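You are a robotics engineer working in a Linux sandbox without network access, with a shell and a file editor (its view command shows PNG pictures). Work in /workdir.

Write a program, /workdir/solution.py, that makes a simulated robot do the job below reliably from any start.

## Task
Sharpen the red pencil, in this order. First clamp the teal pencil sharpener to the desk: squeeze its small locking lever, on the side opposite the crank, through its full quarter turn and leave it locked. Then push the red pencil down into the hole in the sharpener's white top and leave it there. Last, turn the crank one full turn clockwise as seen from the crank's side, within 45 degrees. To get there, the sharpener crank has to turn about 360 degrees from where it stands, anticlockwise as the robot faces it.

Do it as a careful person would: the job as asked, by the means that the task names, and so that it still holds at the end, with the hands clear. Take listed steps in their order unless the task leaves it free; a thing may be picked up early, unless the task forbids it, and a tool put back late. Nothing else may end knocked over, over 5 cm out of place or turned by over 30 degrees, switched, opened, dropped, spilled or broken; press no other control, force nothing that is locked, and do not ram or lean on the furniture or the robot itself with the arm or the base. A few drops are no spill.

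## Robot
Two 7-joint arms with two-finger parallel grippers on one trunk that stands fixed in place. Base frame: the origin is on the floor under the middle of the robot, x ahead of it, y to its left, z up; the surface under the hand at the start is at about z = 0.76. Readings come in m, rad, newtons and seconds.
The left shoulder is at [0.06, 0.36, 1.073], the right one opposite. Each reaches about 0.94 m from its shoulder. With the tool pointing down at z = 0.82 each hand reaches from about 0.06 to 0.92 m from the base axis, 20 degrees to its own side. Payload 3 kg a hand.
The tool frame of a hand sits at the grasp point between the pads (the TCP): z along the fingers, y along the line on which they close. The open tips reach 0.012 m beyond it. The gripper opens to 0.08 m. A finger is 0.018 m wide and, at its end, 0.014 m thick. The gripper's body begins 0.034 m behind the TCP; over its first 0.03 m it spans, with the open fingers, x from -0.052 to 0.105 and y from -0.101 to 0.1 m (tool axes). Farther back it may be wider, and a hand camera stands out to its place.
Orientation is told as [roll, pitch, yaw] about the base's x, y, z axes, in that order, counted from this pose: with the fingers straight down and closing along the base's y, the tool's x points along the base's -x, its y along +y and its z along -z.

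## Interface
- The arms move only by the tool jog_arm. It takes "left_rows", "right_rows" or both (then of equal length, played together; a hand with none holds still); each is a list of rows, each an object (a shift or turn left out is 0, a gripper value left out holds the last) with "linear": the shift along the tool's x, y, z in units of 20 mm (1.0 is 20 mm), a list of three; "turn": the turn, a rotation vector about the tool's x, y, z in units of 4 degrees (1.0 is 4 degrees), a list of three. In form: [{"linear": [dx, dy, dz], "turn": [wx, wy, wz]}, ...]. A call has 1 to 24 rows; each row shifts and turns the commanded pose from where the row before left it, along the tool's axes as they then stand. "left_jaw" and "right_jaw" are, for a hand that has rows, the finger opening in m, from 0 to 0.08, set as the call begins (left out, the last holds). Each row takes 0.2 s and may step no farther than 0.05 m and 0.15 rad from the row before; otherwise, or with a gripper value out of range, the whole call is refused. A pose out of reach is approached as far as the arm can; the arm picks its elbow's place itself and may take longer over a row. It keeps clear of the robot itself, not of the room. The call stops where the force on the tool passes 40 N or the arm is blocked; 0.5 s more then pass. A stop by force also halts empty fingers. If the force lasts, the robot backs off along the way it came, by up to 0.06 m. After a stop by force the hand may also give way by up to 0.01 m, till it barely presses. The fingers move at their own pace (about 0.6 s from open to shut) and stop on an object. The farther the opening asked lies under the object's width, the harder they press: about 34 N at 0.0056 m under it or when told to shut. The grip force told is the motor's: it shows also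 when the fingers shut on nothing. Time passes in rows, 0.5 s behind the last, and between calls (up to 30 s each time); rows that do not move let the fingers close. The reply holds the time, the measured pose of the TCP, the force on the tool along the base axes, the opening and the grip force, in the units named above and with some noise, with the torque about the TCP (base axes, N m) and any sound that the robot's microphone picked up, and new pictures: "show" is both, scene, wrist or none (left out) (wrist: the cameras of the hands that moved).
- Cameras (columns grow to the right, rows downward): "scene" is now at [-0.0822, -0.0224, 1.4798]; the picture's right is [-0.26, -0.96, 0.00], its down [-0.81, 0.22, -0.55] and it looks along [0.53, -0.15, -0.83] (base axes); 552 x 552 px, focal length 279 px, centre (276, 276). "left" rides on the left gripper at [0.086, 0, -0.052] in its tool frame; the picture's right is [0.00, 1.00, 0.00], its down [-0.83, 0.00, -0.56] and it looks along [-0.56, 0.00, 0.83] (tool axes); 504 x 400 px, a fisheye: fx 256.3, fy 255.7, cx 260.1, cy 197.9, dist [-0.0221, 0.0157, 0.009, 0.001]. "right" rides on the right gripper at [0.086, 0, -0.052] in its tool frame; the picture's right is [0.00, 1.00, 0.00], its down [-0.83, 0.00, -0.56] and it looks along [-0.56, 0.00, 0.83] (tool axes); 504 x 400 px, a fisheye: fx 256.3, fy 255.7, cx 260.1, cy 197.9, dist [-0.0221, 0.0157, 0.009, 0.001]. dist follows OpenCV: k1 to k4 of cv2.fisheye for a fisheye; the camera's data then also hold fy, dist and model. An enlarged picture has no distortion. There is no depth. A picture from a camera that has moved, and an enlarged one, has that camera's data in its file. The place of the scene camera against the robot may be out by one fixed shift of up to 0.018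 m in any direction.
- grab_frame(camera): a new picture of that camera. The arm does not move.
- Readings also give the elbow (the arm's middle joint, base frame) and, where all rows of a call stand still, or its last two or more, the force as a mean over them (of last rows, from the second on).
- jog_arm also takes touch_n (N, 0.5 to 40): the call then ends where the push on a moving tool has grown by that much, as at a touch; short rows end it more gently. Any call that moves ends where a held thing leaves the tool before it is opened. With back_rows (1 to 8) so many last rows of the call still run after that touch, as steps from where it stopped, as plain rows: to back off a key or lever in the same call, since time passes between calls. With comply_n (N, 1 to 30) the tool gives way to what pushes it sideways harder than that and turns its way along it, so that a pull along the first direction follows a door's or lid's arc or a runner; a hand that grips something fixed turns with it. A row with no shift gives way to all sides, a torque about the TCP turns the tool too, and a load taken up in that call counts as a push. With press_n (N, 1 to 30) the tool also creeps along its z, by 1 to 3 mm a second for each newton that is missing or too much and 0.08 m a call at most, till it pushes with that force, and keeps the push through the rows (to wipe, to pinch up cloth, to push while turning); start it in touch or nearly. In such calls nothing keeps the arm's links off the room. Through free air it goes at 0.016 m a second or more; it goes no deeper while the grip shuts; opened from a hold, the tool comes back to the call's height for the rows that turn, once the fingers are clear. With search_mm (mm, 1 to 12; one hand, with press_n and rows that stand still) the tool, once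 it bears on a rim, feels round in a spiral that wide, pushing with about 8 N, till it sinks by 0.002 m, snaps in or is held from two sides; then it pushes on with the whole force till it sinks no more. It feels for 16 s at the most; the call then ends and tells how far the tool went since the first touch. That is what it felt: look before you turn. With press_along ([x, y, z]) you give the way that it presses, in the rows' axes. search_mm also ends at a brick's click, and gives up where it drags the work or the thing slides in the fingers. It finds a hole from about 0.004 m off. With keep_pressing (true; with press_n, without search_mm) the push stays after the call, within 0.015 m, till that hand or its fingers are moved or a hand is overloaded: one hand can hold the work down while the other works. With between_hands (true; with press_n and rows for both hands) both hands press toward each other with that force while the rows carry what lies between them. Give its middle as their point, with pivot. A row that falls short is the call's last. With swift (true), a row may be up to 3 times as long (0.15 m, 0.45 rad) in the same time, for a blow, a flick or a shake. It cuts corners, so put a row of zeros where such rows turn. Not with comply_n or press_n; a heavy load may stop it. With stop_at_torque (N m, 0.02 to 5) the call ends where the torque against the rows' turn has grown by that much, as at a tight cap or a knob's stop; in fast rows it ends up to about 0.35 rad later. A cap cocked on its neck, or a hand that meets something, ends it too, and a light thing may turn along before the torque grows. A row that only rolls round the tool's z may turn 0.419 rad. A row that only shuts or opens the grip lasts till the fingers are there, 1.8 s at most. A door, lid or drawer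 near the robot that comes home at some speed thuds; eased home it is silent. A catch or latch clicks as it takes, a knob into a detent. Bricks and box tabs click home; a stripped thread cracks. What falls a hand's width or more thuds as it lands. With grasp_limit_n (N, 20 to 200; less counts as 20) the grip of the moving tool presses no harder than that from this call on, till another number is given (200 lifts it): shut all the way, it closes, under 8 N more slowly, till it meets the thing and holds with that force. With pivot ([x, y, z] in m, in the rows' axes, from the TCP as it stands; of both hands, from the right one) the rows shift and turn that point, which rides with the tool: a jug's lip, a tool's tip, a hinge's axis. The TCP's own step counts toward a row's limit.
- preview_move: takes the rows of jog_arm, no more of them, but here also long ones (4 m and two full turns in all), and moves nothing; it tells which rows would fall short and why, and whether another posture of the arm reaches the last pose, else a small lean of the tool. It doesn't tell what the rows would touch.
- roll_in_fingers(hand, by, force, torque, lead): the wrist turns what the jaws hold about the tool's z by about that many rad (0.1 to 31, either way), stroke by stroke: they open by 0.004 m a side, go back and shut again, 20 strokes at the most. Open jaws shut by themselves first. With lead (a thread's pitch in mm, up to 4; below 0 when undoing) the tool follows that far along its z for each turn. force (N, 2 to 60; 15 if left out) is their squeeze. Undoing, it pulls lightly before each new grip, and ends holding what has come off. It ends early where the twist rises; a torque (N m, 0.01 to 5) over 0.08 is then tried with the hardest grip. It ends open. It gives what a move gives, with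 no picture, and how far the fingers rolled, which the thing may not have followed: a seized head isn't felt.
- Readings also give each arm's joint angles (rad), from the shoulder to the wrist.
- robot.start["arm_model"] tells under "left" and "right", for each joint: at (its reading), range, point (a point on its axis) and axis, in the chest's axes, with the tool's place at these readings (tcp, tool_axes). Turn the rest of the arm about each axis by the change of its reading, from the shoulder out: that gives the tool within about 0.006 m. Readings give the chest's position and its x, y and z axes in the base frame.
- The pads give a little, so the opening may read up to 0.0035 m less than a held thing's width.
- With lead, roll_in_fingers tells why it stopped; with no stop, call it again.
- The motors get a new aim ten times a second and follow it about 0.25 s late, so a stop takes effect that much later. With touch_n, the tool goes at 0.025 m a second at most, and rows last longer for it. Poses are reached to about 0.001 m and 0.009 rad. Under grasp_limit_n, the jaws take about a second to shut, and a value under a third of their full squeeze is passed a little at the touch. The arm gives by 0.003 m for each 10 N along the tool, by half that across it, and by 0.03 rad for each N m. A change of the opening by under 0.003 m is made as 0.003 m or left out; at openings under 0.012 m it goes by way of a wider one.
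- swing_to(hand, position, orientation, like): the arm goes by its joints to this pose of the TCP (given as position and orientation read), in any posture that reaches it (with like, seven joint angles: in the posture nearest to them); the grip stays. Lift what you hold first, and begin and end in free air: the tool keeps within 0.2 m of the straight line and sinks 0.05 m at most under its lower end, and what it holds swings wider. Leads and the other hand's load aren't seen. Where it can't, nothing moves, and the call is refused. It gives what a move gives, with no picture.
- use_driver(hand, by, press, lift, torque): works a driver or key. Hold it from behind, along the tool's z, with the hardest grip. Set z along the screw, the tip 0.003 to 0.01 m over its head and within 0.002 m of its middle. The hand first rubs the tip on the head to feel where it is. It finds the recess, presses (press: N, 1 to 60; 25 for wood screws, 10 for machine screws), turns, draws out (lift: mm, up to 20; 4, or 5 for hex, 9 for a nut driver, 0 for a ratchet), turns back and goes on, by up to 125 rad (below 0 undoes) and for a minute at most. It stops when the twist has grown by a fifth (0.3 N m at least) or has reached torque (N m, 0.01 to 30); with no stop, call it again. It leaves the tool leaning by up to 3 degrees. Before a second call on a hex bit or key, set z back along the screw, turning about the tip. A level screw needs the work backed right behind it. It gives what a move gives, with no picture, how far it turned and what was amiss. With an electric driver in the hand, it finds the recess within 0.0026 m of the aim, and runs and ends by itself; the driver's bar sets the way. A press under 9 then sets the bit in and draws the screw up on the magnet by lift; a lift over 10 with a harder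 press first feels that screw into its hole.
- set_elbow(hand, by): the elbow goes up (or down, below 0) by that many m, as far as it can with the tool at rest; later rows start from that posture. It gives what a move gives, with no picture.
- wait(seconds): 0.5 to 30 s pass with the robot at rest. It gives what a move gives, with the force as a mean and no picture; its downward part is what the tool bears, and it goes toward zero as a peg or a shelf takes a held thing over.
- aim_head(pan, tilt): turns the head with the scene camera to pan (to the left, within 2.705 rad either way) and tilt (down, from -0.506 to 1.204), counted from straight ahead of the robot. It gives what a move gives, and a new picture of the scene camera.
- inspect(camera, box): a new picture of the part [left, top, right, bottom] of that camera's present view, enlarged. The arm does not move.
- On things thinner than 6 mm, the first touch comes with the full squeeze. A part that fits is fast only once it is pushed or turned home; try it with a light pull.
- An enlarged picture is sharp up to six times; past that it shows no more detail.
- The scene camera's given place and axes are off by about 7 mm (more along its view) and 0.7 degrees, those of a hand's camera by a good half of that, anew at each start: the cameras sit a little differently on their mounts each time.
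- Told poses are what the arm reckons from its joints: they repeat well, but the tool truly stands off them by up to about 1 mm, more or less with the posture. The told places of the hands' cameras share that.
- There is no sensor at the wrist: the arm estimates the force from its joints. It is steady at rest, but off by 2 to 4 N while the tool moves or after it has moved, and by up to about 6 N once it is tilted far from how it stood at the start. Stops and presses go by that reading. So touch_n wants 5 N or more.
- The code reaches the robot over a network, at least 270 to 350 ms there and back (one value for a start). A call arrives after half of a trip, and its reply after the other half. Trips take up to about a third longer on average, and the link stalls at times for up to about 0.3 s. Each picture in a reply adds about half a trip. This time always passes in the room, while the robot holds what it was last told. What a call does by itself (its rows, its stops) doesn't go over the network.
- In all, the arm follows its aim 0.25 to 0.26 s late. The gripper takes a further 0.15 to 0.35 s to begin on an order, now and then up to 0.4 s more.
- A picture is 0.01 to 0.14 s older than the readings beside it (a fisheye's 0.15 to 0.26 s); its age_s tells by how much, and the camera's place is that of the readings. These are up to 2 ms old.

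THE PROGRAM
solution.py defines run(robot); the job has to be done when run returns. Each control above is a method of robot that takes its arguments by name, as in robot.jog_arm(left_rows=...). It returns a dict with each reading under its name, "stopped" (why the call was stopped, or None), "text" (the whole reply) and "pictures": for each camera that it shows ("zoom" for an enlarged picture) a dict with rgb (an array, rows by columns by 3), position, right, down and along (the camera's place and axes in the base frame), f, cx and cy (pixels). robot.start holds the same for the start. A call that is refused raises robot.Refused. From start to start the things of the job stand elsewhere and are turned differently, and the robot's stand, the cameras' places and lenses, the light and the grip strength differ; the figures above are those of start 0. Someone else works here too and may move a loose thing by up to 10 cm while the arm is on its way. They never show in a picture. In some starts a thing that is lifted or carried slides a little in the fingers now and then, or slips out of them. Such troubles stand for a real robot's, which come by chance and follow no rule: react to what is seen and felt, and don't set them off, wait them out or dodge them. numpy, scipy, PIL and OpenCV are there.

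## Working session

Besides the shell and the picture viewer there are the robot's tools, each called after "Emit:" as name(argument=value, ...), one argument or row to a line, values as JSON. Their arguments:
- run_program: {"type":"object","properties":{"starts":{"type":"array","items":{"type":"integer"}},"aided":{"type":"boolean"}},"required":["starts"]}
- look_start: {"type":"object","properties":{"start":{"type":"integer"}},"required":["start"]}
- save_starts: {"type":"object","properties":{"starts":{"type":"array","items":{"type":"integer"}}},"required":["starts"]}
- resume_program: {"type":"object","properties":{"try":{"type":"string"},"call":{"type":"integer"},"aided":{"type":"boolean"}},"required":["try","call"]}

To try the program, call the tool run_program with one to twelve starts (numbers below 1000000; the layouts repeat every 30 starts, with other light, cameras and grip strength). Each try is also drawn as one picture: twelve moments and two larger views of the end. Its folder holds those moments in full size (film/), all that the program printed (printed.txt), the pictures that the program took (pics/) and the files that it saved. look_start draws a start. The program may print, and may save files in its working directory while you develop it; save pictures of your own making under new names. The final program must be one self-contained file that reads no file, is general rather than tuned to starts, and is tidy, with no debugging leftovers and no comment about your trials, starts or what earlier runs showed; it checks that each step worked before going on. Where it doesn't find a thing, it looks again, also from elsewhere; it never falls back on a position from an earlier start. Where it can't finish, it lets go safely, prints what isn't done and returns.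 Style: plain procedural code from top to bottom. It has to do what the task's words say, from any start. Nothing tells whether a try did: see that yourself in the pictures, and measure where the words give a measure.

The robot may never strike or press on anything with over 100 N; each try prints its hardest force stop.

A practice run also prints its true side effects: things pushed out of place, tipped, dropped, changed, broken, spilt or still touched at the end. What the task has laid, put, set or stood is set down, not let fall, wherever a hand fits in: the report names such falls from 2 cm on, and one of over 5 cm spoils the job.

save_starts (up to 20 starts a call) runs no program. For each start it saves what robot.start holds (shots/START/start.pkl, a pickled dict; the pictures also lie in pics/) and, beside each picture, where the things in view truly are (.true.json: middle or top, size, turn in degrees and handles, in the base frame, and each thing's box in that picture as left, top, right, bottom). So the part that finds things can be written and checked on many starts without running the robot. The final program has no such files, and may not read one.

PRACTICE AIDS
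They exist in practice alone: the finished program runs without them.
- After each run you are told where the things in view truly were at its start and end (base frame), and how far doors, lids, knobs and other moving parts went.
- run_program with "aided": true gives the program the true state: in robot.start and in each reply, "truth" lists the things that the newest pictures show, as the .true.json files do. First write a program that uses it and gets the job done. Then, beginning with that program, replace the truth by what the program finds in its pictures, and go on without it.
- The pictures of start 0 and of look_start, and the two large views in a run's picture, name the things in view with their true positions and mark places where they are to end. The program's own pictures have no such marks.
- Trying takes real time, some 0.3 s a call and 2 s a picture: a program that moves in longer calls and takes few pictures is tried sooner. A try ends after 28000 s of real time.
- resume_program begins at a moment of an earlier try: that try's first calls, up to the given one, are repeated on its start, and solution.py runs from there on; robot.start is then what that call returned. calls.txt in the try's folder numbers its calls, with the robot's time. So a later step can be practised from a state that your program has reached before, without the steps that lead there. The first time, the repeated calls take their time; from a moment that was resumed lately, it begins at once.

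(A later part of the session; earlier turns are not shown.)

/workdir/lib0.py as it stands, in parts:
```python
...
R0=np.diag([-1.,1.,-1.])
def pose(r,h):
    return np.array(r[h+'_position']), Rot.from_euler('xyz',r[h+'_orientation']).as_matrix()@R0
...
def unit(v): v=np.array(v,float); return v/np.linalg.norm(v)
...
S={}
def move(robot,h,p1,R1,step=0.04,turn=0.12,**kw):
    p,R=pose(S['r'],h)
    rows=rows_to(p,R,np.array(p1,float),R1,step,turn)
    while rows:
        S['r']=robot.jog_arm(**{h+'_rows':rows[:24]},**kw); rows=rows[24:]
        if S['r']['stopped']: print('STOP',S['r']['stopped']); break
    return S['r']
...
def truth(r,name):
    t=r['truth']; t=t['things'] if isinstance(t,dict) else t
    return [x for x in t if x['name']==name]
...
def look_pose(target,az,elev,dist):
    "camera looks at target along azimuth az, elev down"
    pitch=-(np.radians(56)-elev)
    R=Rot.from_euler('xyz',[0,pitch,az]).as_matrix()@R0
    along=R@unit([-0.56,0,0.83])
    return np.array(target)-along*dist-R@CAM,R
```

Emit:
run_program(
  starts=[29],
  aided=true,
)

```text
start 29: the program ran to its end; ended at 48 s after 36 calls; force stops 0; side effects: none; picture: runs/005_start29/film.png
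truly, at the start (base frame, m): suction lever middle [0.604, 0.039, 0.803], turned to 0.0 degrees (shut 0.0, open 90.0); coloured pencil middle [0.406, -0.091, 0.763], turned -128.0 degrees; sharpener hole top [0.649, 0.038, 0.845], turned 89.0 degrees; sharpener crank middle [0.701, 0.037, 0.851], turned to 0.0 degrees (shut 0.0, open 360.0); pencil sharpener middle [0.649, 0.038, 0.82], turned 89.0 degrees; scribbled card middle [0.6, 0.26, 0.76], its own corners [[0.544, 0.309, 0.76], [0.583, 0.188, 0.76], [0.656, 0.211, 0.76], [0.617, 0.332, 0.76]], 100% lying open; shavings tray middle [0.649, 0.027, 0.789], turned 89.0 degrees; reading record card middle [0.56, -0.345, 0.76], turned -90.0 degrees; rubber stamp middle [0.67, -0.27, 0.799], turned -78.0 degrees; the mystery of the old mill cover middle [0.462, 0.468, 0.804], turned to -0.0 degrees (shut 0.0, open 178.0); paperback book middle [0.462, 0.468, 0.799], turned -49.0 degrees; hattie and the kite cover middle [0.46, 0.466, 0.794], turned to -0.0 degrees (shut 0.0, open 178.0); coloured pencil middle [0.45, -0.451, 0.763], turned 90.0 degrees; paperback book middle [0.46, 0.466, 0.787], turned -49.0 degrees; paperback book middle [0.46, 0.466, 0.778], turned -49.0 degrees; puzzle club cover middle [0.459, 0.465, 0.775], turned to -0.0 degrees (shut 0.0, open 178.0)
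truly, at the end (base frame, m): suction lever middle [0.613, -0.011, 0.802], turned to 15.4 degrees (shut 0.0, open 90.0); coloured pencil middle [0.406, -0.091, 0.763], turned -128.0 degrees; sharpener hole top [0.651, 0.015, 0.845], turned 117.0 degrees; sharpener crank middle [0.697, 0.039, 0.851], turned to -0.0 degrees (shut 0.0, open 360.0); pencil sharpener middle [0.651, 0.015, 0.82], turned 117.0 degrees; shavings tray middle [0.656, 0.006, 0.789], turned 118.0 degrees; dial middle [0.74, -0.16, 0.808], turned to 0.0 degrees (shut 0.0, open 355.0); scribbled card middle [0.6, 0.26, 0.76], its own corners [[0.544, 0.309, 0.76], [0.583, 0.188, 0.76], [0.656, 0.211, 0.76], [0.617, 0.332, 0.76]], 100% lying open; rubber stamp middle [0.67, -0.27, 0.799], turned -78.0 degrees; reading timer middle [0.74, -0.16, 0.777], turned -90.0 degrees; reading record card middle [0.56, -0.345, 0.76], turned -90.0 degrees; desk lamp middle [0.865, 0.025, 0.988], turned -20.0 degrees; sponge middle [0.86, -0.18, 0.776]; ink pad middle [0.734, -0.37, 0.767], turned 0.0 degrees; desk lamp switch middle [0.934, 0.076, 0.782], slid to -0.0 (shut 0.0, open 0.002); ink pad lid middle [0.81, -0.37, 0.772], turned to 180.0 degrees (shut 0.0, open 180.0)
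truly, parts that move: suction lever turns from 0 (shut) to 90 (open) degrees: 0 at the start, 0 to 15.4 on the way, 15.4 at the end; sharpener crank turns from 0 (shut) to 360 (open) degrees: 0 at the start, 0 to 0 on the way, -0 at the end; the mystery of the old mill cover turns from 0 (shut) to 178 (open) degrees: -0 at the start, -0 to -0 on the way, -0 at the end; hattie and the kite cover turns from 0 (shut) to 178 (open) degrees: -0 at the start, -0 to -0 on the way, -0 at the end; puzzle club cover turns from 0 (shut) to 178 (open) degrees: -0 at the start, -0 to -0 on the way, -0 at the end; dial turns from 0 (shut) to 355 (open) degrees: 0 at the start, 0 to 0 on the way, 0 at the end; ink pad lid turns from 0 (shut) to 180 (open) degrees: 180 at the start, 180 to 180 on the way, 180 at the end; desk lamp switch slides from 0 (shut) to 2 (open) mm: -0 at the start, -0 to -0 on the way, -0 at the end
[1.1, 0.5, 0.6]
0 [1.8, -1.3, -0.2] [(0.0, [0.604, 0.039, 0.803], None, None), (None, [0.649, 0.038, 0.82], 89.0, 0)]
10 [1.7, 0.5, -1.1] [(0.0, [0.603, 0.033, 0.803], None, None), (None, [0.648, 0.035, 0.82], 93.0, 0)]
20 [2.1, 1.2, 0.2] [(0.1, [0.603, 0.026, 0.803], None, None), (None, [0.648, 0.032, 0.82], 97.0, 0)]
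30 [2.3, 0.1, 0.0] [(0.1, [0.603, 0.019, 0.803], None, None), (None, [0.647, 0.028, 0.82], 101.0, 0)]
40 [-1.0, 2.2, 1.3] [(0.1, [0.603, 0.013, 0.803], None, None), (None, [0.647, 0.025, 0.82], 105.0, 0)]
50 [0.7, 0.3, -1.0] [(0.1, [0.604, 0.007, 0.803], None, None), (None, [0.647, 0.022, 0.82], 109.0, 0)]
60 [0.7, 2.4, 4.5] [(0.2, [0.605, 0.002, 0.803], None, None), (None, [0.647, 0.019, 0.82], 112.0, 0)]
70 [-0.4, 6.8, 12.3] [(0.3, [0.605, -0.001, 0.803], None, None), (None, [0.646, 0.017, 0.82], 113.0, 0)]
80 [0.3, 10.6, 27.5] [(12.0, [0.607, -0.006, 0.803], None, None), (None, [0.646, 0.016, 0.82], 114.0, 0)]
90 [1.5, -1.4, -0.1] [(15.4, [0.613, -0.011, 0.802], None, None), (None, [0.651, 0.015, 0.82], 117.0, 0)]
```

View /workdir/runs/005_start29/film.png

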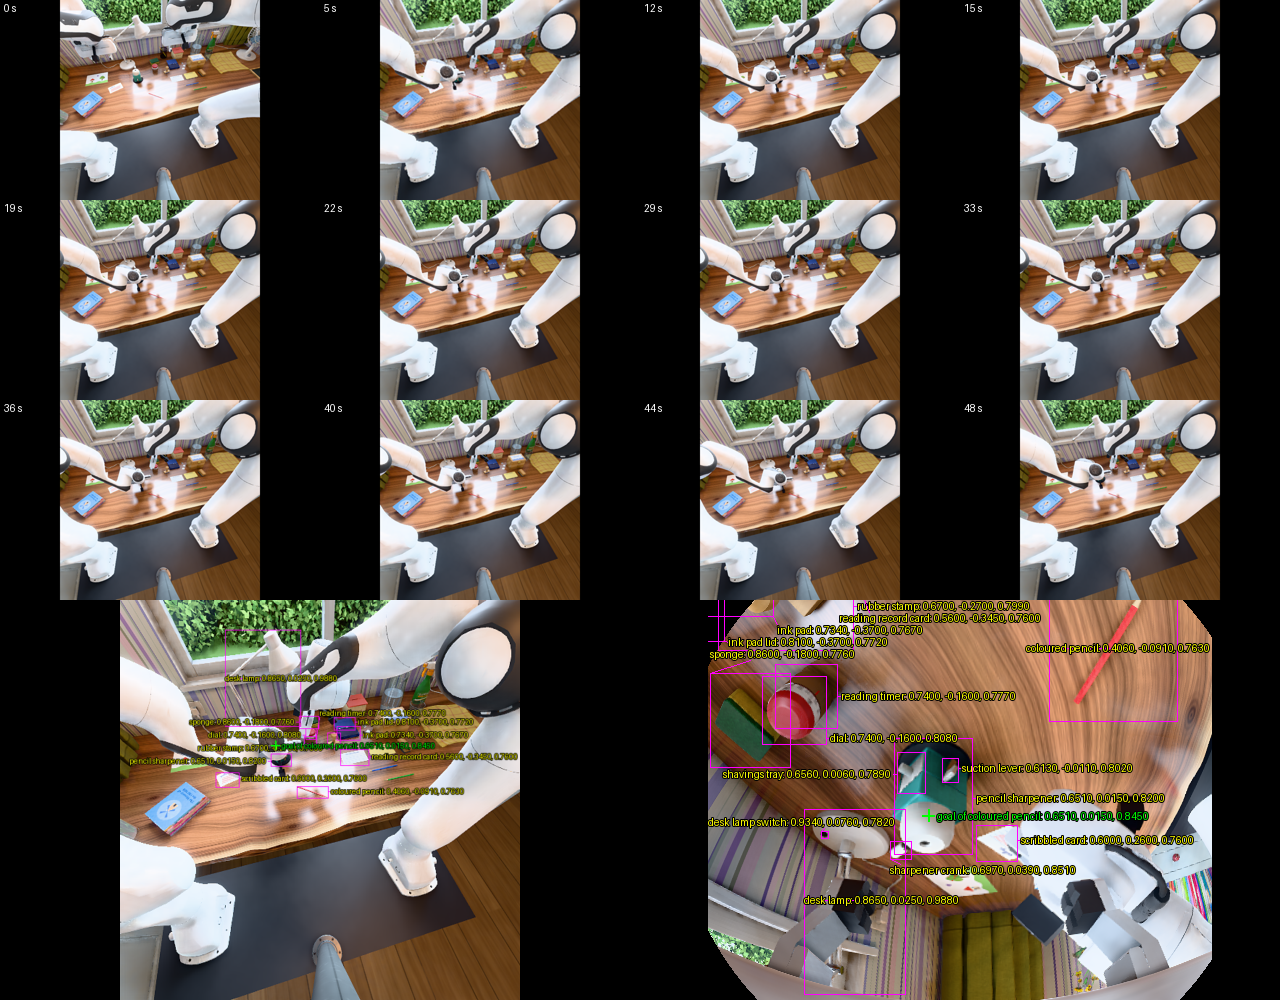

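```bash
cd /workdir; cat >> lib0.py <<'E'
def frame(r):
    c=np.array(truth(r,'sharpener hole')[0]['top']); k=truth(r,'sharpener crank')[0]
    u=-unit(k['axis']); c[2]=0
    return c,np.stack([u,np.cross([0,0,1],u),[0,0,1]],1)
def toolR(z,x):
    z=unit(z); x=unit(np.array(x)-z*(z@x)); return np.stack([x,np.cross(z,x),z],1)
def sh(r): return [(t['name'][-5:],t.get('now'),t.get('centre'),t.get('yaw'),t.get('tilt')) for n in ('suction lever','sharpener crank','pencil sharpener') for t in truth(r,n)]
E
cat lib0.py > solution.py; cat >> solution.py <<'E'
def run(robot):
    S['r']=robot.start
    c,F=frame(robot.start)
    hl,hh=('left','right') if F[1,0]<0 else ('right','left')
    t=np.radians(40)
    Rh=F@toolR([-np.sin(t),0,-np.cos(t)],[-1,0,0])
    Rh=F@toolR([-np.sin(t/2),0,-np.cos(t/2)],[1,0,0])
    move(robot,hh,c+[0,0,0.862]-0.1*Rh[:,2],Rh)
    r=move(robot,hh,c+[0,0,0.862],Rh,step=0.01)
    r=robot.jog_arm(**{hh+'_rows':[{}]*2,hh+'_jaw':0.0}); S['r']=r
    print(r['text'])
    r=robot.jog_arm(**{hh+'_rows':[{}]*8},press_n=12,keep_pressing=True,press_along=(Rh.T@[0,0,-1]).tolist()); S['r']=r
    print(r['text'])
    t=np.radians(40)
    R=F@toolR([np.sin(t),0,-np.cos(t)],[-1,0,0])
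    corner=R@[0.009,0,0.012]-F[:,1]*0.014
    move(robot,hl,c+F@[-0.16,0.025,0.92],R,**{hl+'_jaw':0.0})
    move(robot,hl,c+F@[-0.052,0.012,0.81]-corner,R,step=0.01)
    r=robot.wait(seconds=1); print(r[hl+'_contact_force'])
    for a in range(0,110,8):
        a=np.radians(a)
        tab=np.array([-0.052,-0.031*np.sin(a)+0.003*np.cos(a),0.782+0.031*np.cos(a)+0.003*np.sin(a)])
        r=move(robot,hl,c+F@tab-corner,R,step=0.002,show='both'); t=r['text'].split('time_s')[0]; snd=[l for l in r['text'].split('\n') if 'sound' in l]; s=sh(r)
        r=robot.wait(seconds=0.5); f=F.T@r[hl+'_contact_force'];f2=F.T@r[hh+'_contact_force']
        print(round(np.degrees(a)),f.round(1),f2.round(1),s,t,snd)
    move(robot,hl,c+F@[-0.16,-0.025,0.92],R,step=0.01)
    r=robot.grab_frame(camera=hl); print(sh(r))
    r=robot.jog_arm(**{hh+'_rows':[{}]*2,hh+'_jaw':0.08}); S['r']=r
    move(robot,hh,c+[0,0,0.862]-0.1*Rh[:,2],Rh,show='both')
E
```

```text
(no output)
```

Emit:
run_program(
  starts=[4,2],
  aided=true,
)

```text
start 4: the program ran to its end; ended at 76 s after 39 calls; force stops 0; side effects: none; picture: runs/006_start4/film.png
truly, at the start (base frame, m): suction lever middle [0.6, 0.195, 0.803], turned to 0.0 degrees (shut 0.0, open 90.0); coloured pencil middle [0.423, 0.178, 0.763], turned 107.0 degrees; sharpener hole top [0.6, 0.15, 0.845], turned 0.0 degrees; sharpener crank middle [0.6, 0.098, 0.851], turned to 0.0 degrees (shut 0.0, open 360.0); the mystery of the old mill cover middle [0.462, 0.518, 0.804], turned to -0.0 degrees (shut 0.0, open 178.0); paperback book middle [0.462, 0.518, 0.799], turned -49.0 degrees; hattie and the kite cover middle [0.46, 0.516, 0.794], turned to -0.0 degrees (shut 0.0, open 178.0); paperback book middle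 [0.46, 0.516, 0.787], turned -49.0 degrees; paperback book middle [0.46, 0.516, 0.778], turned -49.0 degrees; puzzle club cover middle [0.459, 0.515, 0.775], turned to -0.0 degrees (shut 0.0, open 178.0); paperback book middle [0.459, 0.515, 0.772], turned -48.0 degrees; the lilac summer cover middle [0.458, 0.514, 0.769], turned to -0.0 degrees (shut 0.0, open 178.0); tied bunch of flowers middle [0.326, 0.708, 0.993], turned 0.0 degrees; paperback book middle [0.457, 0.514, 0.764], turned -49.0 degrees; scribbled card middle [0.6, 0.31, 0.76], its own corners [[0.544, 0.359, 0.76], [0.583, 0.238, 0.76], [0.656, 0.261, 0.76], [0.617, 0.382, 0.76]], 100% lying open; pencil sharpener middle [0.6, 0.15, 0.82], turned 0.0 degrees
truly, at the end (base frame, m): suction lever middle [0.577, 0.196, 0.782], turned to 90.0 degrees (shut 0.0, open 90.0); coloured pencil middle [0.423, 0.178, 0.763], turned 107.0 degrees; sharpener hole top [0.599, 0.152, 0.845], turned 0.0 degrees; sharpener crank middle [0.599, 0.1, 0.851], turned to 0.0 degrees (shut 0.0, open 360.0); pencil sharpener middle [0.599, 0.152, 0.82], turned 0.0 degrees; scribbled card middle [0.6, 0.31, 0.76], its own corners [[0.544, 0.359, 0.76], [0.583, 0.238, 0.76], [0.656, 0.261, 0.76], [0.617, 0.382, 0.76]], 100% lying open; shavings tray middle [0.588, 0.152, 0.789], turned 0.0 degrees; the mystery of the old mill cover middle [0.462, 0.518, 0.804], turned to -0.0 degrees (shut 0.0, open 178.0); paperback book middle [0.462, 0.518, 0.799], turned -49.0 degrees; hattie and the kite cover middle [0.46, 0.516, 0.794], turned to -0.0 degrees (shut 0.0, open 178.0); paperback book middle [0.46, 0.516, 0.787], turned -49.0 degrees; paperback book middle [0.46, 0.516, 0.778], turned -49.0 degrees; paperback book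 middle [0.459, 0.515, 0.772], turned -48.0 degrees; the lilac summer cover middle [0.458, 0.514, 0.769], turned to -0.0 degrees (shut 0.0, open 178.0); paperback book middle [0.457, 0.514, 0.764], turned -49.0 degrees; desk lamp middle [0.865, 0.075, 0.988], turned -20.0 degrees
truly, parts that move: suction lever turns from 0 (shut) to 90 (open) degrees: 0 at the start, 0 to 90 on the way, 90 at the end; sharpener crank turns from 0 (shut) to 360 (open) degrees: 0 at the start, 0 to 0 on the way, 0 at the end; the mystery of the old mill cover turns from 0 (shut) to 178 (open) degrees: -0 at the start, -0 to -0 on the way, -0 at the end; hattie and the kite cover turns from 0 (shut) to 178 (open) degrees: -0 at the start, -0 to -0 on the way, -0 at the end; puzzle club cover turns from 0 (shut) to 178 (open) degrees: -0 at the start, -0 to -0 on the way, -0 at the end; the lilac summer cover turns from 0 (shut) to 178 (open) degrees: -0 at the start, -0 to -0 on the way, -0 at the end; dial turns from 0 (shut) to 355 (open) degrees: 0 at the start, 0 to 0 on the way, 0 at the end; desk lamp switch slides from 0 (shut) to 2 (open) mm: -0 at the start, -0 to -0 on the way, -0 at the end
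.851], None, None), ('pener', None, [0.6, 0.151, 0.82], 1.0, 0)]  []
16 [-2.3  4.1  2.5] [ 3.3 -5.7 14.5] [('lever', 7.6, [0.595, 0.196, 0.803], None, None), ('crank', 0.0, [0.599, 0.099, 0.851], None, None), ('pener', None, [0.599, 0.151, 0.82], 0.0, 0)]  []
24 [-2.9  5.7  5. ] [ 1.1 -7.3 12.2] [('lever', 12.6, [0.593, 0.196, 0.803], None, None), ('crank', 0.0, [0.598, 0.099, 0.851], None, None), ('pener', None, [0.598, 0.151, 0.82], 1.0, 0)]  []
32 [-2.1  5.6  6.2] [ 3.5 -8.5 14.7] [('lever', 22.1, [0.589, 0.196, 0.802], None, None), ('crank', 0.0, [0.598, 0.099, 0.851], None, None), ('pener', None, [0.597, 0.151, 0.82], 1.0, 0)]  []
40 [-3.1  4.   9.6] [-5.8 -3.5 10.1] [('lever', 31.5, [0.586, 0.196, 0.8], None, None), ('crank', 0.0, [0.598, 0.1, 0.851], None, None), ('pener', None, [0.597, 0.152, 0.82], 0.0, 0)]  []
48 [-3.7  3.3  7. ] [ 1.4 -8.6 14.2] [('lever', 40.2, [0.584, 0.197, 0.798], None, None), ('crank', 0.0, [0.598, 0.1, 0.851], None, None), ('pener', None, [0.598, 0.152, 0.82], 1.0, 0)]  []
56 [-2.8  1.8  7.8] [-0.5 -6.7 11.2] [('lever', 49.6, [0.581, 0.197, 0.796], None, None), ('crank', 0.0, [0.598, 0.1, 0.851], None, None), ('pener', None, [0.598, 0.152, 0.82], 0.0, 0)]  []
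64 [-3.6  0.5  7.8] [ 0.2 -7.9 13.9] [('lever', 58.8, [0.58, 0.197, 0.793], None, None), ('crank', 0.0, [0.598, 0.1, 0.851], None, None), ('pener', None, [0.598, 0.152, 0.82], 0.0, 0)]  []
72 [-4.1  0.7  8.4] [ 0.1 -7.  14.9] [('lever', 67.2, [0.579, 0.197, 0.79], None, None), ('crank', 0.0, [0.599, 0.1, 0.851], None, None), ('pener', None, [0.598, 0.152, 0.82], 0.0, 0)]  []
80 [-3.1  2.2  8.9] [-0.8 -1.2 13.4] [('lever', 75.9, [0.578, 0.196, 0.787], None, None), ('crank', 0.0, [0.599, 0.1, 0.851], None, None), ('pener', None, [0.599, 0.152, 0.82], 1.0, 0)]  []
88 [-2.3  3.3  9.4] [ 0.1 -0.9 11.7] [('lever', 86.0, [0.577, 0.196, 0.783], None, None), ('crank', 0.0, [0.599, 0.1, 0.851], None, None), ('pener', None, [0.599, 0.152, 0.82], 1.0, 0)]  []
96 [-2.9  0.2 15.9] [ 0.8 -2.1 13.6] [('lever', 90.0, [0.577, 0.196, 0.782], None, None), ('crank', 0.0, [0.599, 0.1, 0.851], None, None), ('pener', None, [0.599, 0.152, 0.82], 1.0, 0)]  []
104 [-1.6 -3.  26.8] [ 0.4 -4.9  9.5] [('lever', 90.0, [0.577, 0.196, 0.782], None, None), ('crank', 0.0, [0.599, 0.1, 0.851], None, None), ('pener', None, [0.599, 0.152, 0.82], 0.0, 0)]  []
[('lever', 90.0, [0.577, 0.196, 0.782], None, None), ('crank', 0.0, [0.599, 0.1, 0.851], None, None), ('pener', None, [0.599, 0.152, 0.82], 0.0, 0)]

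start 2: the program ran to its end; ended at 73 s after 39 calls; force stops 1, the hardest at 40 N; side effects: none; picture: runs/006_start2/film.png
truly, at the start (base frame, m): suction lever middle [0.631, 0.045, 0.803], turned to 0.0 degrees (shut 0.0, open 90.0); coloured pencil middle [0.328, -0.179, 0.763], turned 156.0 degrees; sharpener hole top [0.637, 0.089, 0.845], turned 173.0 degrees; sharpener crank middle [0.644, 0.141, 0.851], turned to 0.0 degrees (shut 0.0, open 360.0); pencil sharpener middle [0.637, 0.089, 0.82], turned 173.0 degrees; rubber stamp middle [0.67, -0.22, 0.799], turned -78.0 degrees; dial middle [0.74, -0.11, 0.808], turned to 0.0 degrees (shut 0.0, open 355.0); scribbled card middle [0.6, 0.31, 0.76], its own corners [[0.544, 0.359, 0.76], [0.583, 0.238, 0.76], [0.656, 0.261, 0.76], [0.617, 0.382, 0.76]], 100% lying open; reading timer middle [0.74, -0.11, 0.777], turned -90.0 degrees; reading record card middle [0.56, -0.295, 0.76], turned -90.0 degrees
truly, at the end (base frame, m): suction lever middle [0.655, 0.043, 0.782], turned to 90.0 degrees (shut 0.0, open 90.0); coloured pencil middle [0.328, -0.179, 0.763], turned 156.0 degrees; sharpener hole top [0.64, 0.09, 0.845], turned 173.0 degrees; sharpener crank middle [0.646, 0.142, 0.851], turned to -0.0 degrees (shut 0.0, open 360.0); pencil sharpener middle [0.64, 0.09, 0.82], turned 173.0 degrees; dial middle [0.74, -0.11, 0.808], turned to 0.0 degrees (shut 0.0, open 355.0); reading timer middle [0.74, -0.11, 0.777], turned -90.0 degrees; shavings tray middle [0.651, 0.089, 0.789], turned 173.0 degrees; rubber stamp middle [0.67, -0.22, 0.799], turned -78.0 degrees; desk lamp middle [0.865, 0.075, 0.988], turned -20.0 degrees; sponge middle [0.86, -0.13, 0.776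]; scribbled card middle [0.6, 0.31, 0.76], its own corners [[0.544, 0.359, 0.76], [0.583, 0.238, 0.76], [0.656, 0.261, 0.76], [0.617, 0.382, 0.76]], 100% lying open; reading record card middle [0.56, -0.295, 0.76], turned -90.0 degrees; ink pad middle [0.734, -0.32, 0.767], turned 0.0 degrees; ink pad lid middle [0.81, -0.32, 0.772], turned to 180.0 degrees (shut 0.0, open 180.0); desk lamp switch middle [0.934, 0.126, 0.782], slid to -0.0 (shut 0.0, open 0.002)
truly, parts that move: suction lever turns from 0 (shut) to 90 (open) degrees: 0 at the start, 0 to 90 on the way, 90 at the end; sharpener crank turns from 0 (shut) to 360 (open) degrees: 0 at the start, 0 to 0 on the way, -0 at the end; dial turns from 0 (shut) to 355 (open) degrees: 0 at the start, 0 to 0 on the way, 0 at the end; ink pad lid turns from 0 (shut) to 180 (open) degrees: 180 at the start, 180 to 180 on the way, 180 at the end; desk lamp switch slides from 0 (shut) to 2 (open) mm: -0 at the start, -0 to -0 on the way, -0 at the end
 [0.638, 0.09, 0.82], 173.0, 0)]  []
16 [2.9 7.7 4. ] [ 2.1  1.7 12.6] [('lever', 5.6, [0.636, 0.045, 0.803], None, None), ('crank', -0.0, [0.645, 0.142, 0.851], None, None), ('pener', None, [0.639, 0.09, 0.82], 173.0, 0)]  []
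24 [2.2 9.9 5.4] [ 4.6 -1.2 12.7] [('lever', 12.0, [0.639, 0.045, 0.803], None, None), ('crank', -0.0, [0.645, 0.142, 0.851], None, None), ('pener', None, [0.639, 0.09, 0.82], 173.0, 0)]  []
32 [2.9 8.7 8.4] [ 2.1 -4.2  8.9] [('lever', 19.6, [0.642, 0.045, 0.802], None, None), ('crank', -0.0, [0.646, 0.142, 0.851], None, None), ('pener', None, [0.64, 0.09, 0.82], 173.0, 0)]  []
40 [ 4.9  7.6 11.7] [ 3.  -2.4 12.7] [('lever', 27.5, [0.644, 0.045, 0.801], None, None), ('crank', -0.0, [0.646, 0.142, 0.851], None, None), ('pener', None, [0.64, 0.09, 0.82], 173.0, 0)]  []
48 [ 6.2  5.9 13.1] [ 0.8 -3.8  9.8] [('lever', 38.2, [0.648, 0.044, 0.798], None, None), ('crank', -0.0, [0.646, 0.142, 0.851], None, None), ('pener', None, [0.64, 0.09, 0.82], 173.0, 0)]  []
56 [ 6.4  2.6 15. ] [ 1.6 -6.2 11.3] [('lever', 47.1, [0.65, 0.044, 0.796], None, None), ('crank', -0.0, [0.647, 0.142, 0.851], None, None), ('pener', None, [0.64, 0.09, 0.82], 173.0, 0)]  []
64 [ 5.8 -0.6 15.4] [ 1.7 -5.5 14.5] [('lever', 57.4, [0.652, 0.043, 0.793], None, None), ('crank', -0.0, [0.647, 0.142, 0.851], None, None), ('pener', None, [0.64, 0.09, 0.82], 173.0, 0)]  []
72 [ 4. -2. 16.] [ 0.5 -5.8 14.2] [('lever', 64.4, [0.653, 0.043, 0.791], None, None), ('crank', -0.0, [0.646, 0.142, 0.851], None, None), ('pener', None, [0.64, 0.09, 0.82], 173.0, 0)]  []
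80 [ 3.3 -6.2 16. ] [ 1.8 -1.3 10.6] [('lever', 75.5, [0.654, 0.043, 0.787], None, None), ('crank', -0.0, [0.646, 0.142, 0.851], None, None), ('pener', None, [0.64, 0.09, 0.82], 173.0, 0)]  []
88 [  2.4 -10.   14.5] [ 1.9 -1.1 10.7] [('lever', 87.0, [0.655, 0.043, 0.783], None, None), ('crank', -0.0, [0.646, 0.142, 0.851], None, None), ('pener', None, [0.64, 0.09, 0.82], 173.0, 0)]  []
96 [  0.3 -11.   17.5] [ 2.1 -3.9 13. ] [('lever', 90.0, [0.655, 0.043, 0.782], None, None), ('crank', -0.0, [0.646, 0.142, 0.851], None, None), ('pener', None, [0.64, 0.09, 0.82], 173.0, 0)]  []
104 [-4.1 -9.  26.4] [ 2.  -1.7 10.3] [('lever', 90.0, [0.655, 0.043, 0.782], None, None), ('crank', -0.0, [0.646, 0.142, 0.851], None, None), ('pener', None, [0.64, 0.09, 0.82], 173.0, 0)]  []
[('lever', 90.0, [0.655, 0.043, 0.782], None, None), ('crank', -0.0, [0.646, 0.142, 0.851], None, None), ('pener', None, [0.64, 0.09, 0.82], 173.0, 0)]
```

```bash
cd /workdir; tail -3 runs/006_start4/calls.txt | cut -c1-300; cat lib0.py > solution.py; cat >> solution.py <<'E'
def run(robot):
    S['r']=robot.start
    c=np.array([0.599,0.152,0]); u=np.array([0,-1.,0]); F=np.stack([u,np.cross([0,0,1],u),[0,0,1]],1)
    move(robot,'right',[0.5,-0.15,1.1],R0)
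    h='left'
    pc=np.array([0.423,0.178,0.7635]); a=np.radians(107); d=np.array([np.cos(a),np.sin(a),0])
    move(robot,h,[0.42,0.2,1.0],R0)
    R=toolR([0,0,-1],-d); g=pc-d*0.035; g[2]=0.76+0.013
    move(robot,h,g+[0,0,0.1],R,left_jaw=0.03,show='wrist')
    r=move(robot,h,g,R,step=0.01,show='wrist'); print(r['left_contact_force'],r['left_position'])
    r=robot.jog_arm(left_rows=[{}]*2,left_jaw=0.0,show='wrist'); S['r']=r; print(r['left_grip_width'],r['left_grasp_force'])
    r=move(robot,h,g+[0,0,0.27],R,step=0.02,show='wrist'); print(r['left_grip_width'],r['left_joint angles'])
    r=move(robot,h,[0.5,0.2,1.05],R0,show='wrist')
    az=np.radians(-70)
    R=toolR([np.cos(az),np.sin(az),0],[0,0,1])
    r=move(robot,h,c+[0,0,0.88+0.109+0.02],R,show='wrist'); print(r['left_grip_width'],r['left_joint angles'],r['left_elbow'])
    p,Rr=look_pose(c+[0,0,0.93],np.radians(45),np.radians(20),0.28)
    r=move(robot,'right',p,Rr,show='both'); print(truth(r,'coloured pencil'))
    for z in (0.87,0.86,0.855,0.85,0.847,0.844,0.841,0.838,0.835):
        r=move(robot,h,c+[0,0,z+0.109],R,step=0.004)
        r=robot.wait(seconds=0.5); f=r['left_contact_force']
        r=robot.grab_frame(camera='right');print(z,f,[(t['centre'],t['tilt']) for t in truth(r,'coloured pencil')])
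    r=robot.jog_arm(left_rows=[{}]*2,left_jaw=0.04); S['r']=r
    p,R=pose(r,h); r=move(robot,h,p-0.1*R[:,2],R,show='both');print([(t['centre'],t['tilt']) for t in truth(r,'coloured pencil')])
    p,R=look_pose(c+F@[0.06,0,0.83],np.radians(-35),np.radians(40),0.35)
    r=move(robot,h,[0.45,0.3,1.1],R); r=move(robot,h,p,R)
    h='right'; t=np.radians(30)
    R=F@toolR([-np.sin(t),0,-np.cos(t)],[1,0,0])
    P=lambda a:c+F@[0.066,0.036*np.sin(a),0.828+0.036*np.cos(a)]
    r=move(robot,h,P(0)+F@[0.12,0,0.12],R,right_jaw=0.03)
    r=move(robot,h,P(0)-0.05*R[:,2],R)
    r=move(robot,h,P(0),R,step=0.01)
    r=robot.jog_arm(right_rows=[{}]*2,right_jaw=0.0,grasp_limit_n=20,show='wrist'); S['r']=r; print(r['right_grip_width'],r['right_grasp_force'])
    for a in range(15,375,15):
        r=move(robot,h,P(np.radians(a)),R,step=0.004,show='wrist' if a%45==0 else 'none'); w=r['right_grip_width']
        f=F.T@r['right_contact_force']; tq=F.T@r['right_ft_torque']
        r=robot.grab_frame(camera='left');print(a,f.round(0),tq.round(1),w,[t['now'] for t in truth(r,'sharpener crank')])
    r=robot.jog_arm(right_rows=[{}]*2,right_jaw=0.03); S['r']=r
    r=move(robot,h,P(0)-0.1*R[:,2],R)
E
```

```text
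37 72.0 s grab_frame
38 73.9 s jog_arm
39 75.4 s jog_arm
```

Emit:
resume_program(
  try="runs/006_start4",
  call=39,
  aided=true,
)

```text
start 4: the program ran to its end; ended at 216 s after 94 calls; force stops 0; side effects: red pencil was dropped, not set down; picture: runs/007_start4/film.png
truly, at the start (base frame, m): suction lever middle [0.6, 0.195, 0.803], turned to 0.0 degrees (shut 0.0, open 90.0); coloured pencil middle [0.423, 0.178, 0.763], turned 107.0 degrees; sharpener hole top [0.6, 0.15, 0.845], turned 0.0 degrees; sharpener crank middle [0.6, 0.098, 0.851], turned to 0.0 degrees (shut 0.0, open 360.0); the mystery of the old mill cover middle [0.462, 0.518, 0.804], turned to -0.0 degrees (shut 0.0, open 178.0); paperback book middle [0.462, 0.518, 0.799], turned -49.0 degrees; hattie and the kite cover middle [0.46, 0.516, 0.794], turned to -0.0 degrees (shut 0.0, open 178.0); paperback book middle [0.46, 0.516, 0.787], turned -49.0 degrees; paperback book middle [0.46, 0.516, 0.778], turned -49.0 degrees; puzzle club cover middle [0.459, 0.515, 0.775], turned to -0.0 degrees (shut 0.0, open 178.0); paperback book middle [0.459, 0.515, 0.772], turned -48.0 degrees; the lilac summer cover middle [0.458, 0.514, 0.769], turned to -0.0 degrees (shut 0.0, open 178.0); tied bunch of flowers middle [0.326, 0.708, 0.993], turned 0.0 degrees; paperback book middle [0.457, 0.514, 0.764], turned -49.0 degrees; scribbled card middle [0.6, 0.31, 0.76], its own corners [[0.544, 0.359, 0.76], [0.583, 0.238, 0.76], [0.656, 0.261, 0.76], [0.617, 0.382, 0.76]], 100% lying open; pencil sharpener middle [0.6, 0.15, 0.82], turned 0.0 degrees
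truly, at the end (base frame, m): suction lever middle [0.547, 0.177, 0.782], turned to 90.0 degrees (shut 0.0, open 90.0); coloured pencil middle [0.658, 0.144, 0.763], turned -106.0 degrees; sharpener hole top [0.578, 0.138, 0.845], turned 13.0 degrees; sharpener crank middle [0.595, 0.088, 0.85], turned to 16.3 degrees (shut 0.0, open 360.0); pencil sharpener middle [0.578, 0.138, 0.82], turned 13.0 degrees; shavings tray middle [0.561, 0.134, 0.789], turned 13.0 degrees; dial middle [0.74, -0.11, 0.808], turned to 0.0 degrees (shut 0.0, open 355.0); reading timer middle [0.74, -0.11, 0.777], turned -90.0 degrees; desk lamp middle [0.865, 0.075, 0.988], turned -20.0 degrees; rubber stamp middle [0.67, -0.22, 0.799], turned -78.0 degrees; scribbled card middle [0.6, 0.31, 0.76], its own corners [[0.544, 0.359, 0.76], [0.583, 0.238, 0.76], [0.656, 0.261, 0.76], [0.617, 0.382, 0.76]], 100% lying open; sponge middle [0.86, -0.13, 0.776]; reading record card middle [0.56, -0.295, 0.76], turned -90.0 degrees; desk lamp switch middle [0.934, 0.126, 0.782], slid to -0.0 (shut 0.0, open 0.002); the mystery of the old mill cover middle [0.462, 0.518, 0.804], turned to -0.0 degrees (shut 0.0, open 178.0); paperback book middle [0.462, 0.518, 0.799], turned -49.0 degrees
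truly, parts that move: suction lever turns from 0 (shut) to 90 (open) degrees: 0 at the start, 0 to 90 on the way, 90 at the end; sharpener crank turns from 0 (shut) to 360 (open) degrees: 0 at the start, 0 to 126.2 on the way, 16.3 at the end; the mystery of the old mill cover turns from 0 (shut) to 178 (open) degrees: -0 at the start, -0 to -0 on the way, -0 at the end; hattie and the kite cover turns from 0 (shut) to 178 (open) degrees: -0 at the start, -0 to -0 on the way, -0 at the end; puzzle club cover turns from 0 (shut) to 178 (open) degrees: -0 at the start, -0 to -0 on the way, -0 at the end; the lilac summer cover turns from 0 (shut) to 178 (open) degrees: -0 at the start, -0 to -0 on the way, -0 at the end; dial turns from 0 (shut) to 355 (open) degrees: 0 at the start, 0 to 0 on the way, 0 at the end; desk lamp switch slides from 0 (shut) to 2 (open) mm: -0 at the start, -0 to -0 on the way, -0 at the end
[1.3, 1.7, 0.8] [0.4334, 0.1442, 0.773]
0.0064 40.9
0.0064 [-0.639, -0.684, 1.065, 2.445, 0.642, 1.159, 1.885]
0.0064 [-0.63, 0.295, 0.721, 2.337, 1.838, 1.199, 0.487] [0.2142, 0.4051, 1.3569]
[{'name': 'coloured pencil', 'centre': [0.602, 0.143, 0.974], 'size': [0.148, 0.008, 0.007], 'yaw': -23.0, 'tilt': 90, 'foot_top_z': [0.9, 1.048]}]
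0.87 [-4.8, 1.0, 17.4] [([0.603, 0.142, 0.954], 89)]
0.86 [-3.2, 2.1, 17.5] [([0.602, 0.143, 0.954], 90)]
0.855 [-2.9, 1.7, 17.4] [([0.602, 0.144, 0.954], 90)]
0.85 [-2.8, 2.4, 17.7] [([0.603, 0.144, 0.954], 90)]
0.847 [-2.4, 2.6, 17.4] [([0.602, 0.144, 0.954], 90)]
0.844 [-2.2, 2.2, 17.1] [([0.603, 0.143, 0.954], 90)]
0.841 [-1.2, 2.5, 17.5] [([0.601, 0.144, 0.954], 90)]
0.838 [-2.1, 2.1, 18.0] [([0.602, 0.143, 0.954], 90)]
0.835 [-2.1, 2.1, 18.3] [([0.602, 0.143, 0.954], 89)]
[([0.654, 0.145, 0.764], 120)]
0.0134 17.4
15 [ 4. -4.  2.] [ 0.4 -0.1  0.2] 0.0135 [12.2]
30 [ 3. -3.  4.] [ 0.  -0.2  0.4] 0.0135 [28.3]
45 [ 2. -3.  4.] [ 0.  -0.3  0.5] 0.0135 [43.7]
60 [ 0. -3.  4.] [0.2 0.  0.1] 0.0137 [55.0]
75 [-0.  1.  6.] [ 0.3 -0.1  0.2] 0.0137 [69.1]
90 [-0.  5.  7.] [-0.1 -0.2  0.2] 0.0137 [83.6]
105 [2. 4. 5.] [0.1 0.1 0.3] 0.0135 [96.4]
120 [1. 5. 6.] [-0.1 -0.2  0.3] 0.0135 [107.3]
135 [0. 4. 5.] [-0.1  0.1  0.2] 0.0134 [118.0]
150 [1. 2. 6.] [-0.   0.   0.3] 0.0129 [126.2]
STOP stopped in row 3 (right hand): the held thing left the tool; the commanded pose is now the measured one
165 [-0.  0.  2.] [ 0.2 -0.1  0.2] 0.0081 [121.4]
180 [-0.  2.  2.] [-0.  -0.2  0.3] 0.0004 [121.7]
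195 [1. 3. 2.] [-0.1  0.2  0.3] 0.0004 [121.1]
210 [-0.  4.  1.] [-0.2  0.   0.4] 0.0005 [113.4]
225 [0. 0. 1.] [0.2 0.1 0.2] 0.0 [104.5]
240 [1. 3. 1.] [-0.   0.   0.1] 0.0 [92.0]
255 [0. 2. 0.] [0.2 0.1 0.2] 0.0 [78.8]
270 [2. 2. 1.] [ 0.   0.2 -0. ] 0.0 [63.9]
285 [ 1.  1. -0.] [0.  0.1 0.1] 0.0 [42.8]
300 [ 1.  2. -0.] [ 0.1 -0.   0. ] 0.0 [22.4]
315 [ 0.  1. -0.] [ 0.1 -0.   0. ] 0.0 [15.7]
330 [-1.  0. -1.] [ 0.3 -0.2  0.1] 0.0 [15.3]
345 [ 2. -1. -1.] [0.4 0.2 0.1] 0.0 [15.1]
360 [0. 0. 1.] [ 0.1 -0.2  0.2] 0.0 [15.1]
```

View /workdir/runs/007_start4/film.png

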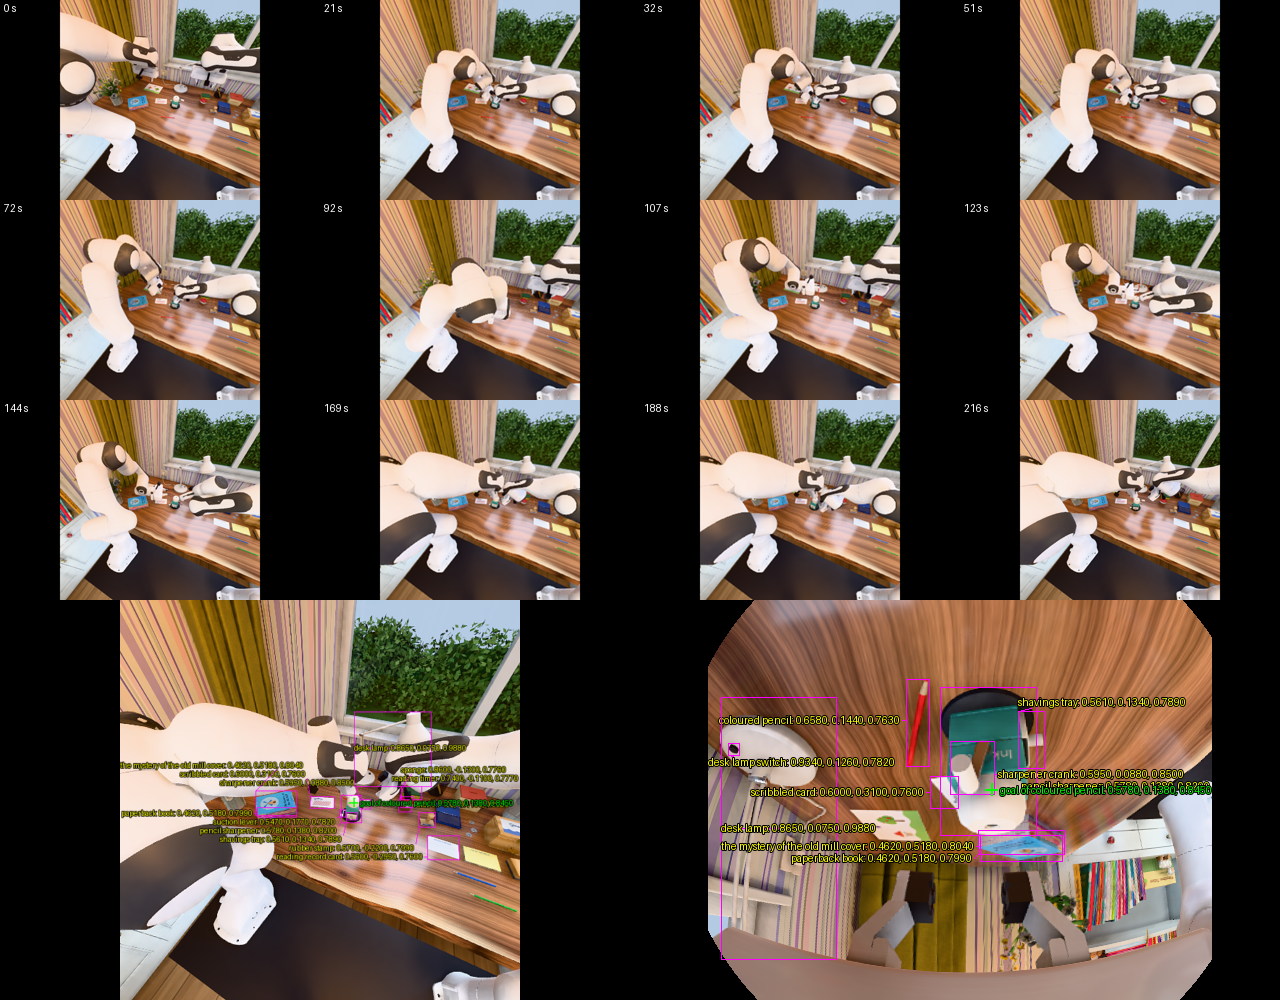

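```bash
cd /workdir; ls runs/007_start4/pics/*.png | xargs -n1 basename | tr '\n' ' '; cat > mp.py <<'E'
import sys,cv2,numpy as np,glob
# mp.py run out cols names...
run,out,cols=sys.argv[1],sys.argv[2],int(sys.argv[3])
ims=[]
for n in sys.argv[4:]:
    for f in sorted(glob.glob(f'{run}/pics/{n}*.png')):
        im=cv2.imread(f); s=min(504/im.shape[1],504/im.shape[0]); im=cv2.resize(im,None,fx=s,fy=s)
        cv2.putText(im,f.split('/')[-1][:-4],(5,20),0,0.6,(0,255,255),2); ims.append(im)
H=max(i.shape[0] for i in ims)
ims=[cv2.copyMakeBorder(i,0,H-i.shape[0],0,504-i.shape[1],0) for i in ims]
while len(ims)%cols: ims.append(ims[0]*0)
cv2.imwrite(out,np.vstack([np.hstack(ims[i:i+cols]) for i in range(0,len(ims),cols)]))
E
```

```text
051_right.png 051_scene.png 055_left.png 056_left.png 058_left.png 059_left.png 061_left.png 062_left.png 064_right.png 064_scene.png 067_right.png 071_right.png 074_right.png 078_right.png 081_right.png 085_right.png 088_right.png 091_right.png 095_right.png 097_left.png 097_scene.png 104_right.png 107_left.png 109_left.png 110_right.png 111_left.png 113_left.png 116_left.png 117_right.png 118_left.png 120_left.png 122_left.png 123_right.png 125_left.png 127_left.png 129_left.png 130_right.png 131_left.png 134_left.png 136_left.png 137_right.png 138_left.png 140_left.png 142_left.png 143_right.png 145_left.png 147_left.png 149_left.png 150_right.png 151_left.png 153_left.png 156_left.png 157_right.png 158_left.png 
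```

```bash
cd /workdir; python3 mp.py runs/007_start4 v/a.png 3 058_left 062_left 064_right 104_right 117_right 123_right 130_right 143_right 157_right; ls runs/007_start4/pics | grep true | head -3
```

```text
(no output)
```

View /workdir/v/a.png

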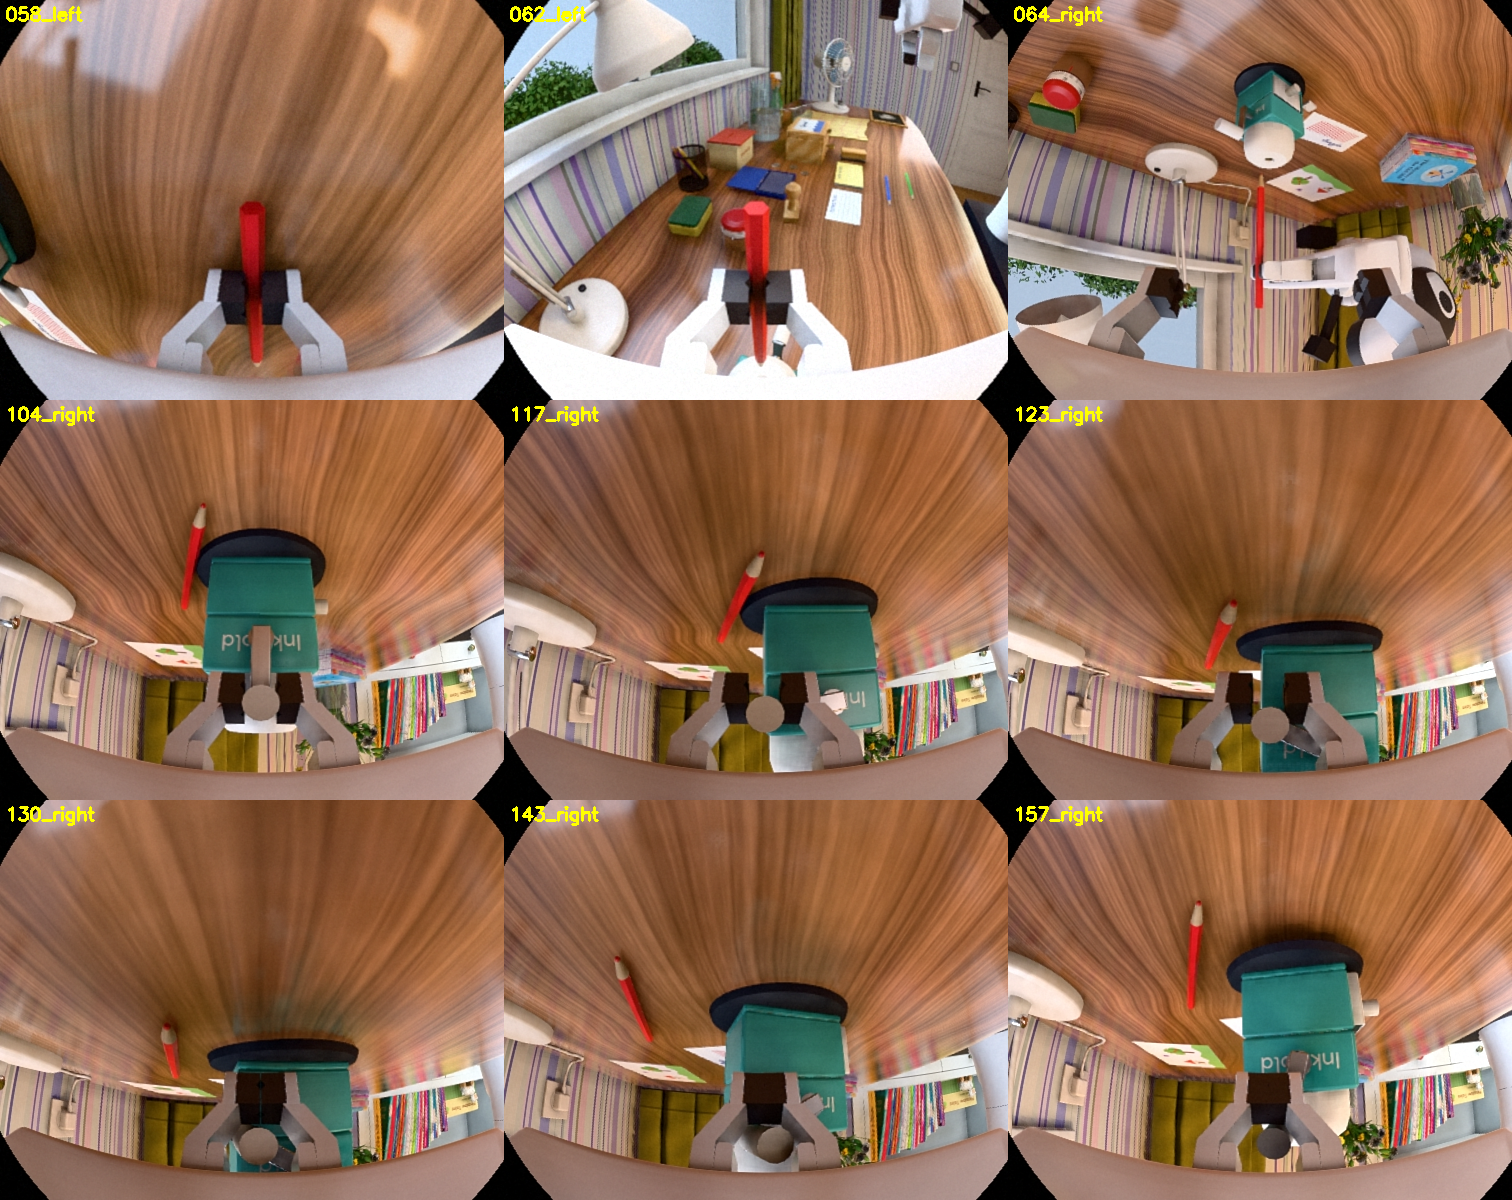

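```bash
cd /workdir; cat lib0.py > solution.py; cat >> solution.py <<'E'
def run(robot):
    S['r']=robot.start
    c=np.array([0.599,0.152,0]); u=np.array([0,-1.,0]); F=np.stack([u,np.cross([0,0,1],u),[0,0,1]],1)
    p,Rr=look_pose(c+[0,0,0.82],np.radians(60),np.radians(40),0.38)
    r=move(robot,'right',p,Rr,show='both'); print(sh(r))
    h='left'
    move(robot,h,[0.45,0.2,1.0],R0,left_jaw=0.0)
    R=toolR([1,0,-1],[-1,0,0])
    move(robot,h,c+[-0.1,0.0,0.87],R)
    move(robot,h,c+[-0.055,0.0,0.835],R,step=0.01)
    for x in np.arange(-0.05,-0.025,0.003):
        move(robot,h,c+[x,0.0,0.835],R,step=0.002)
        r=robot.wait(seconds=0.5); f=r['left_contact_force']
        r=robot.grab_frame(camera='right');print(round(x,3),f,sh(r)[-1])
E
```

```text
(no output)
```

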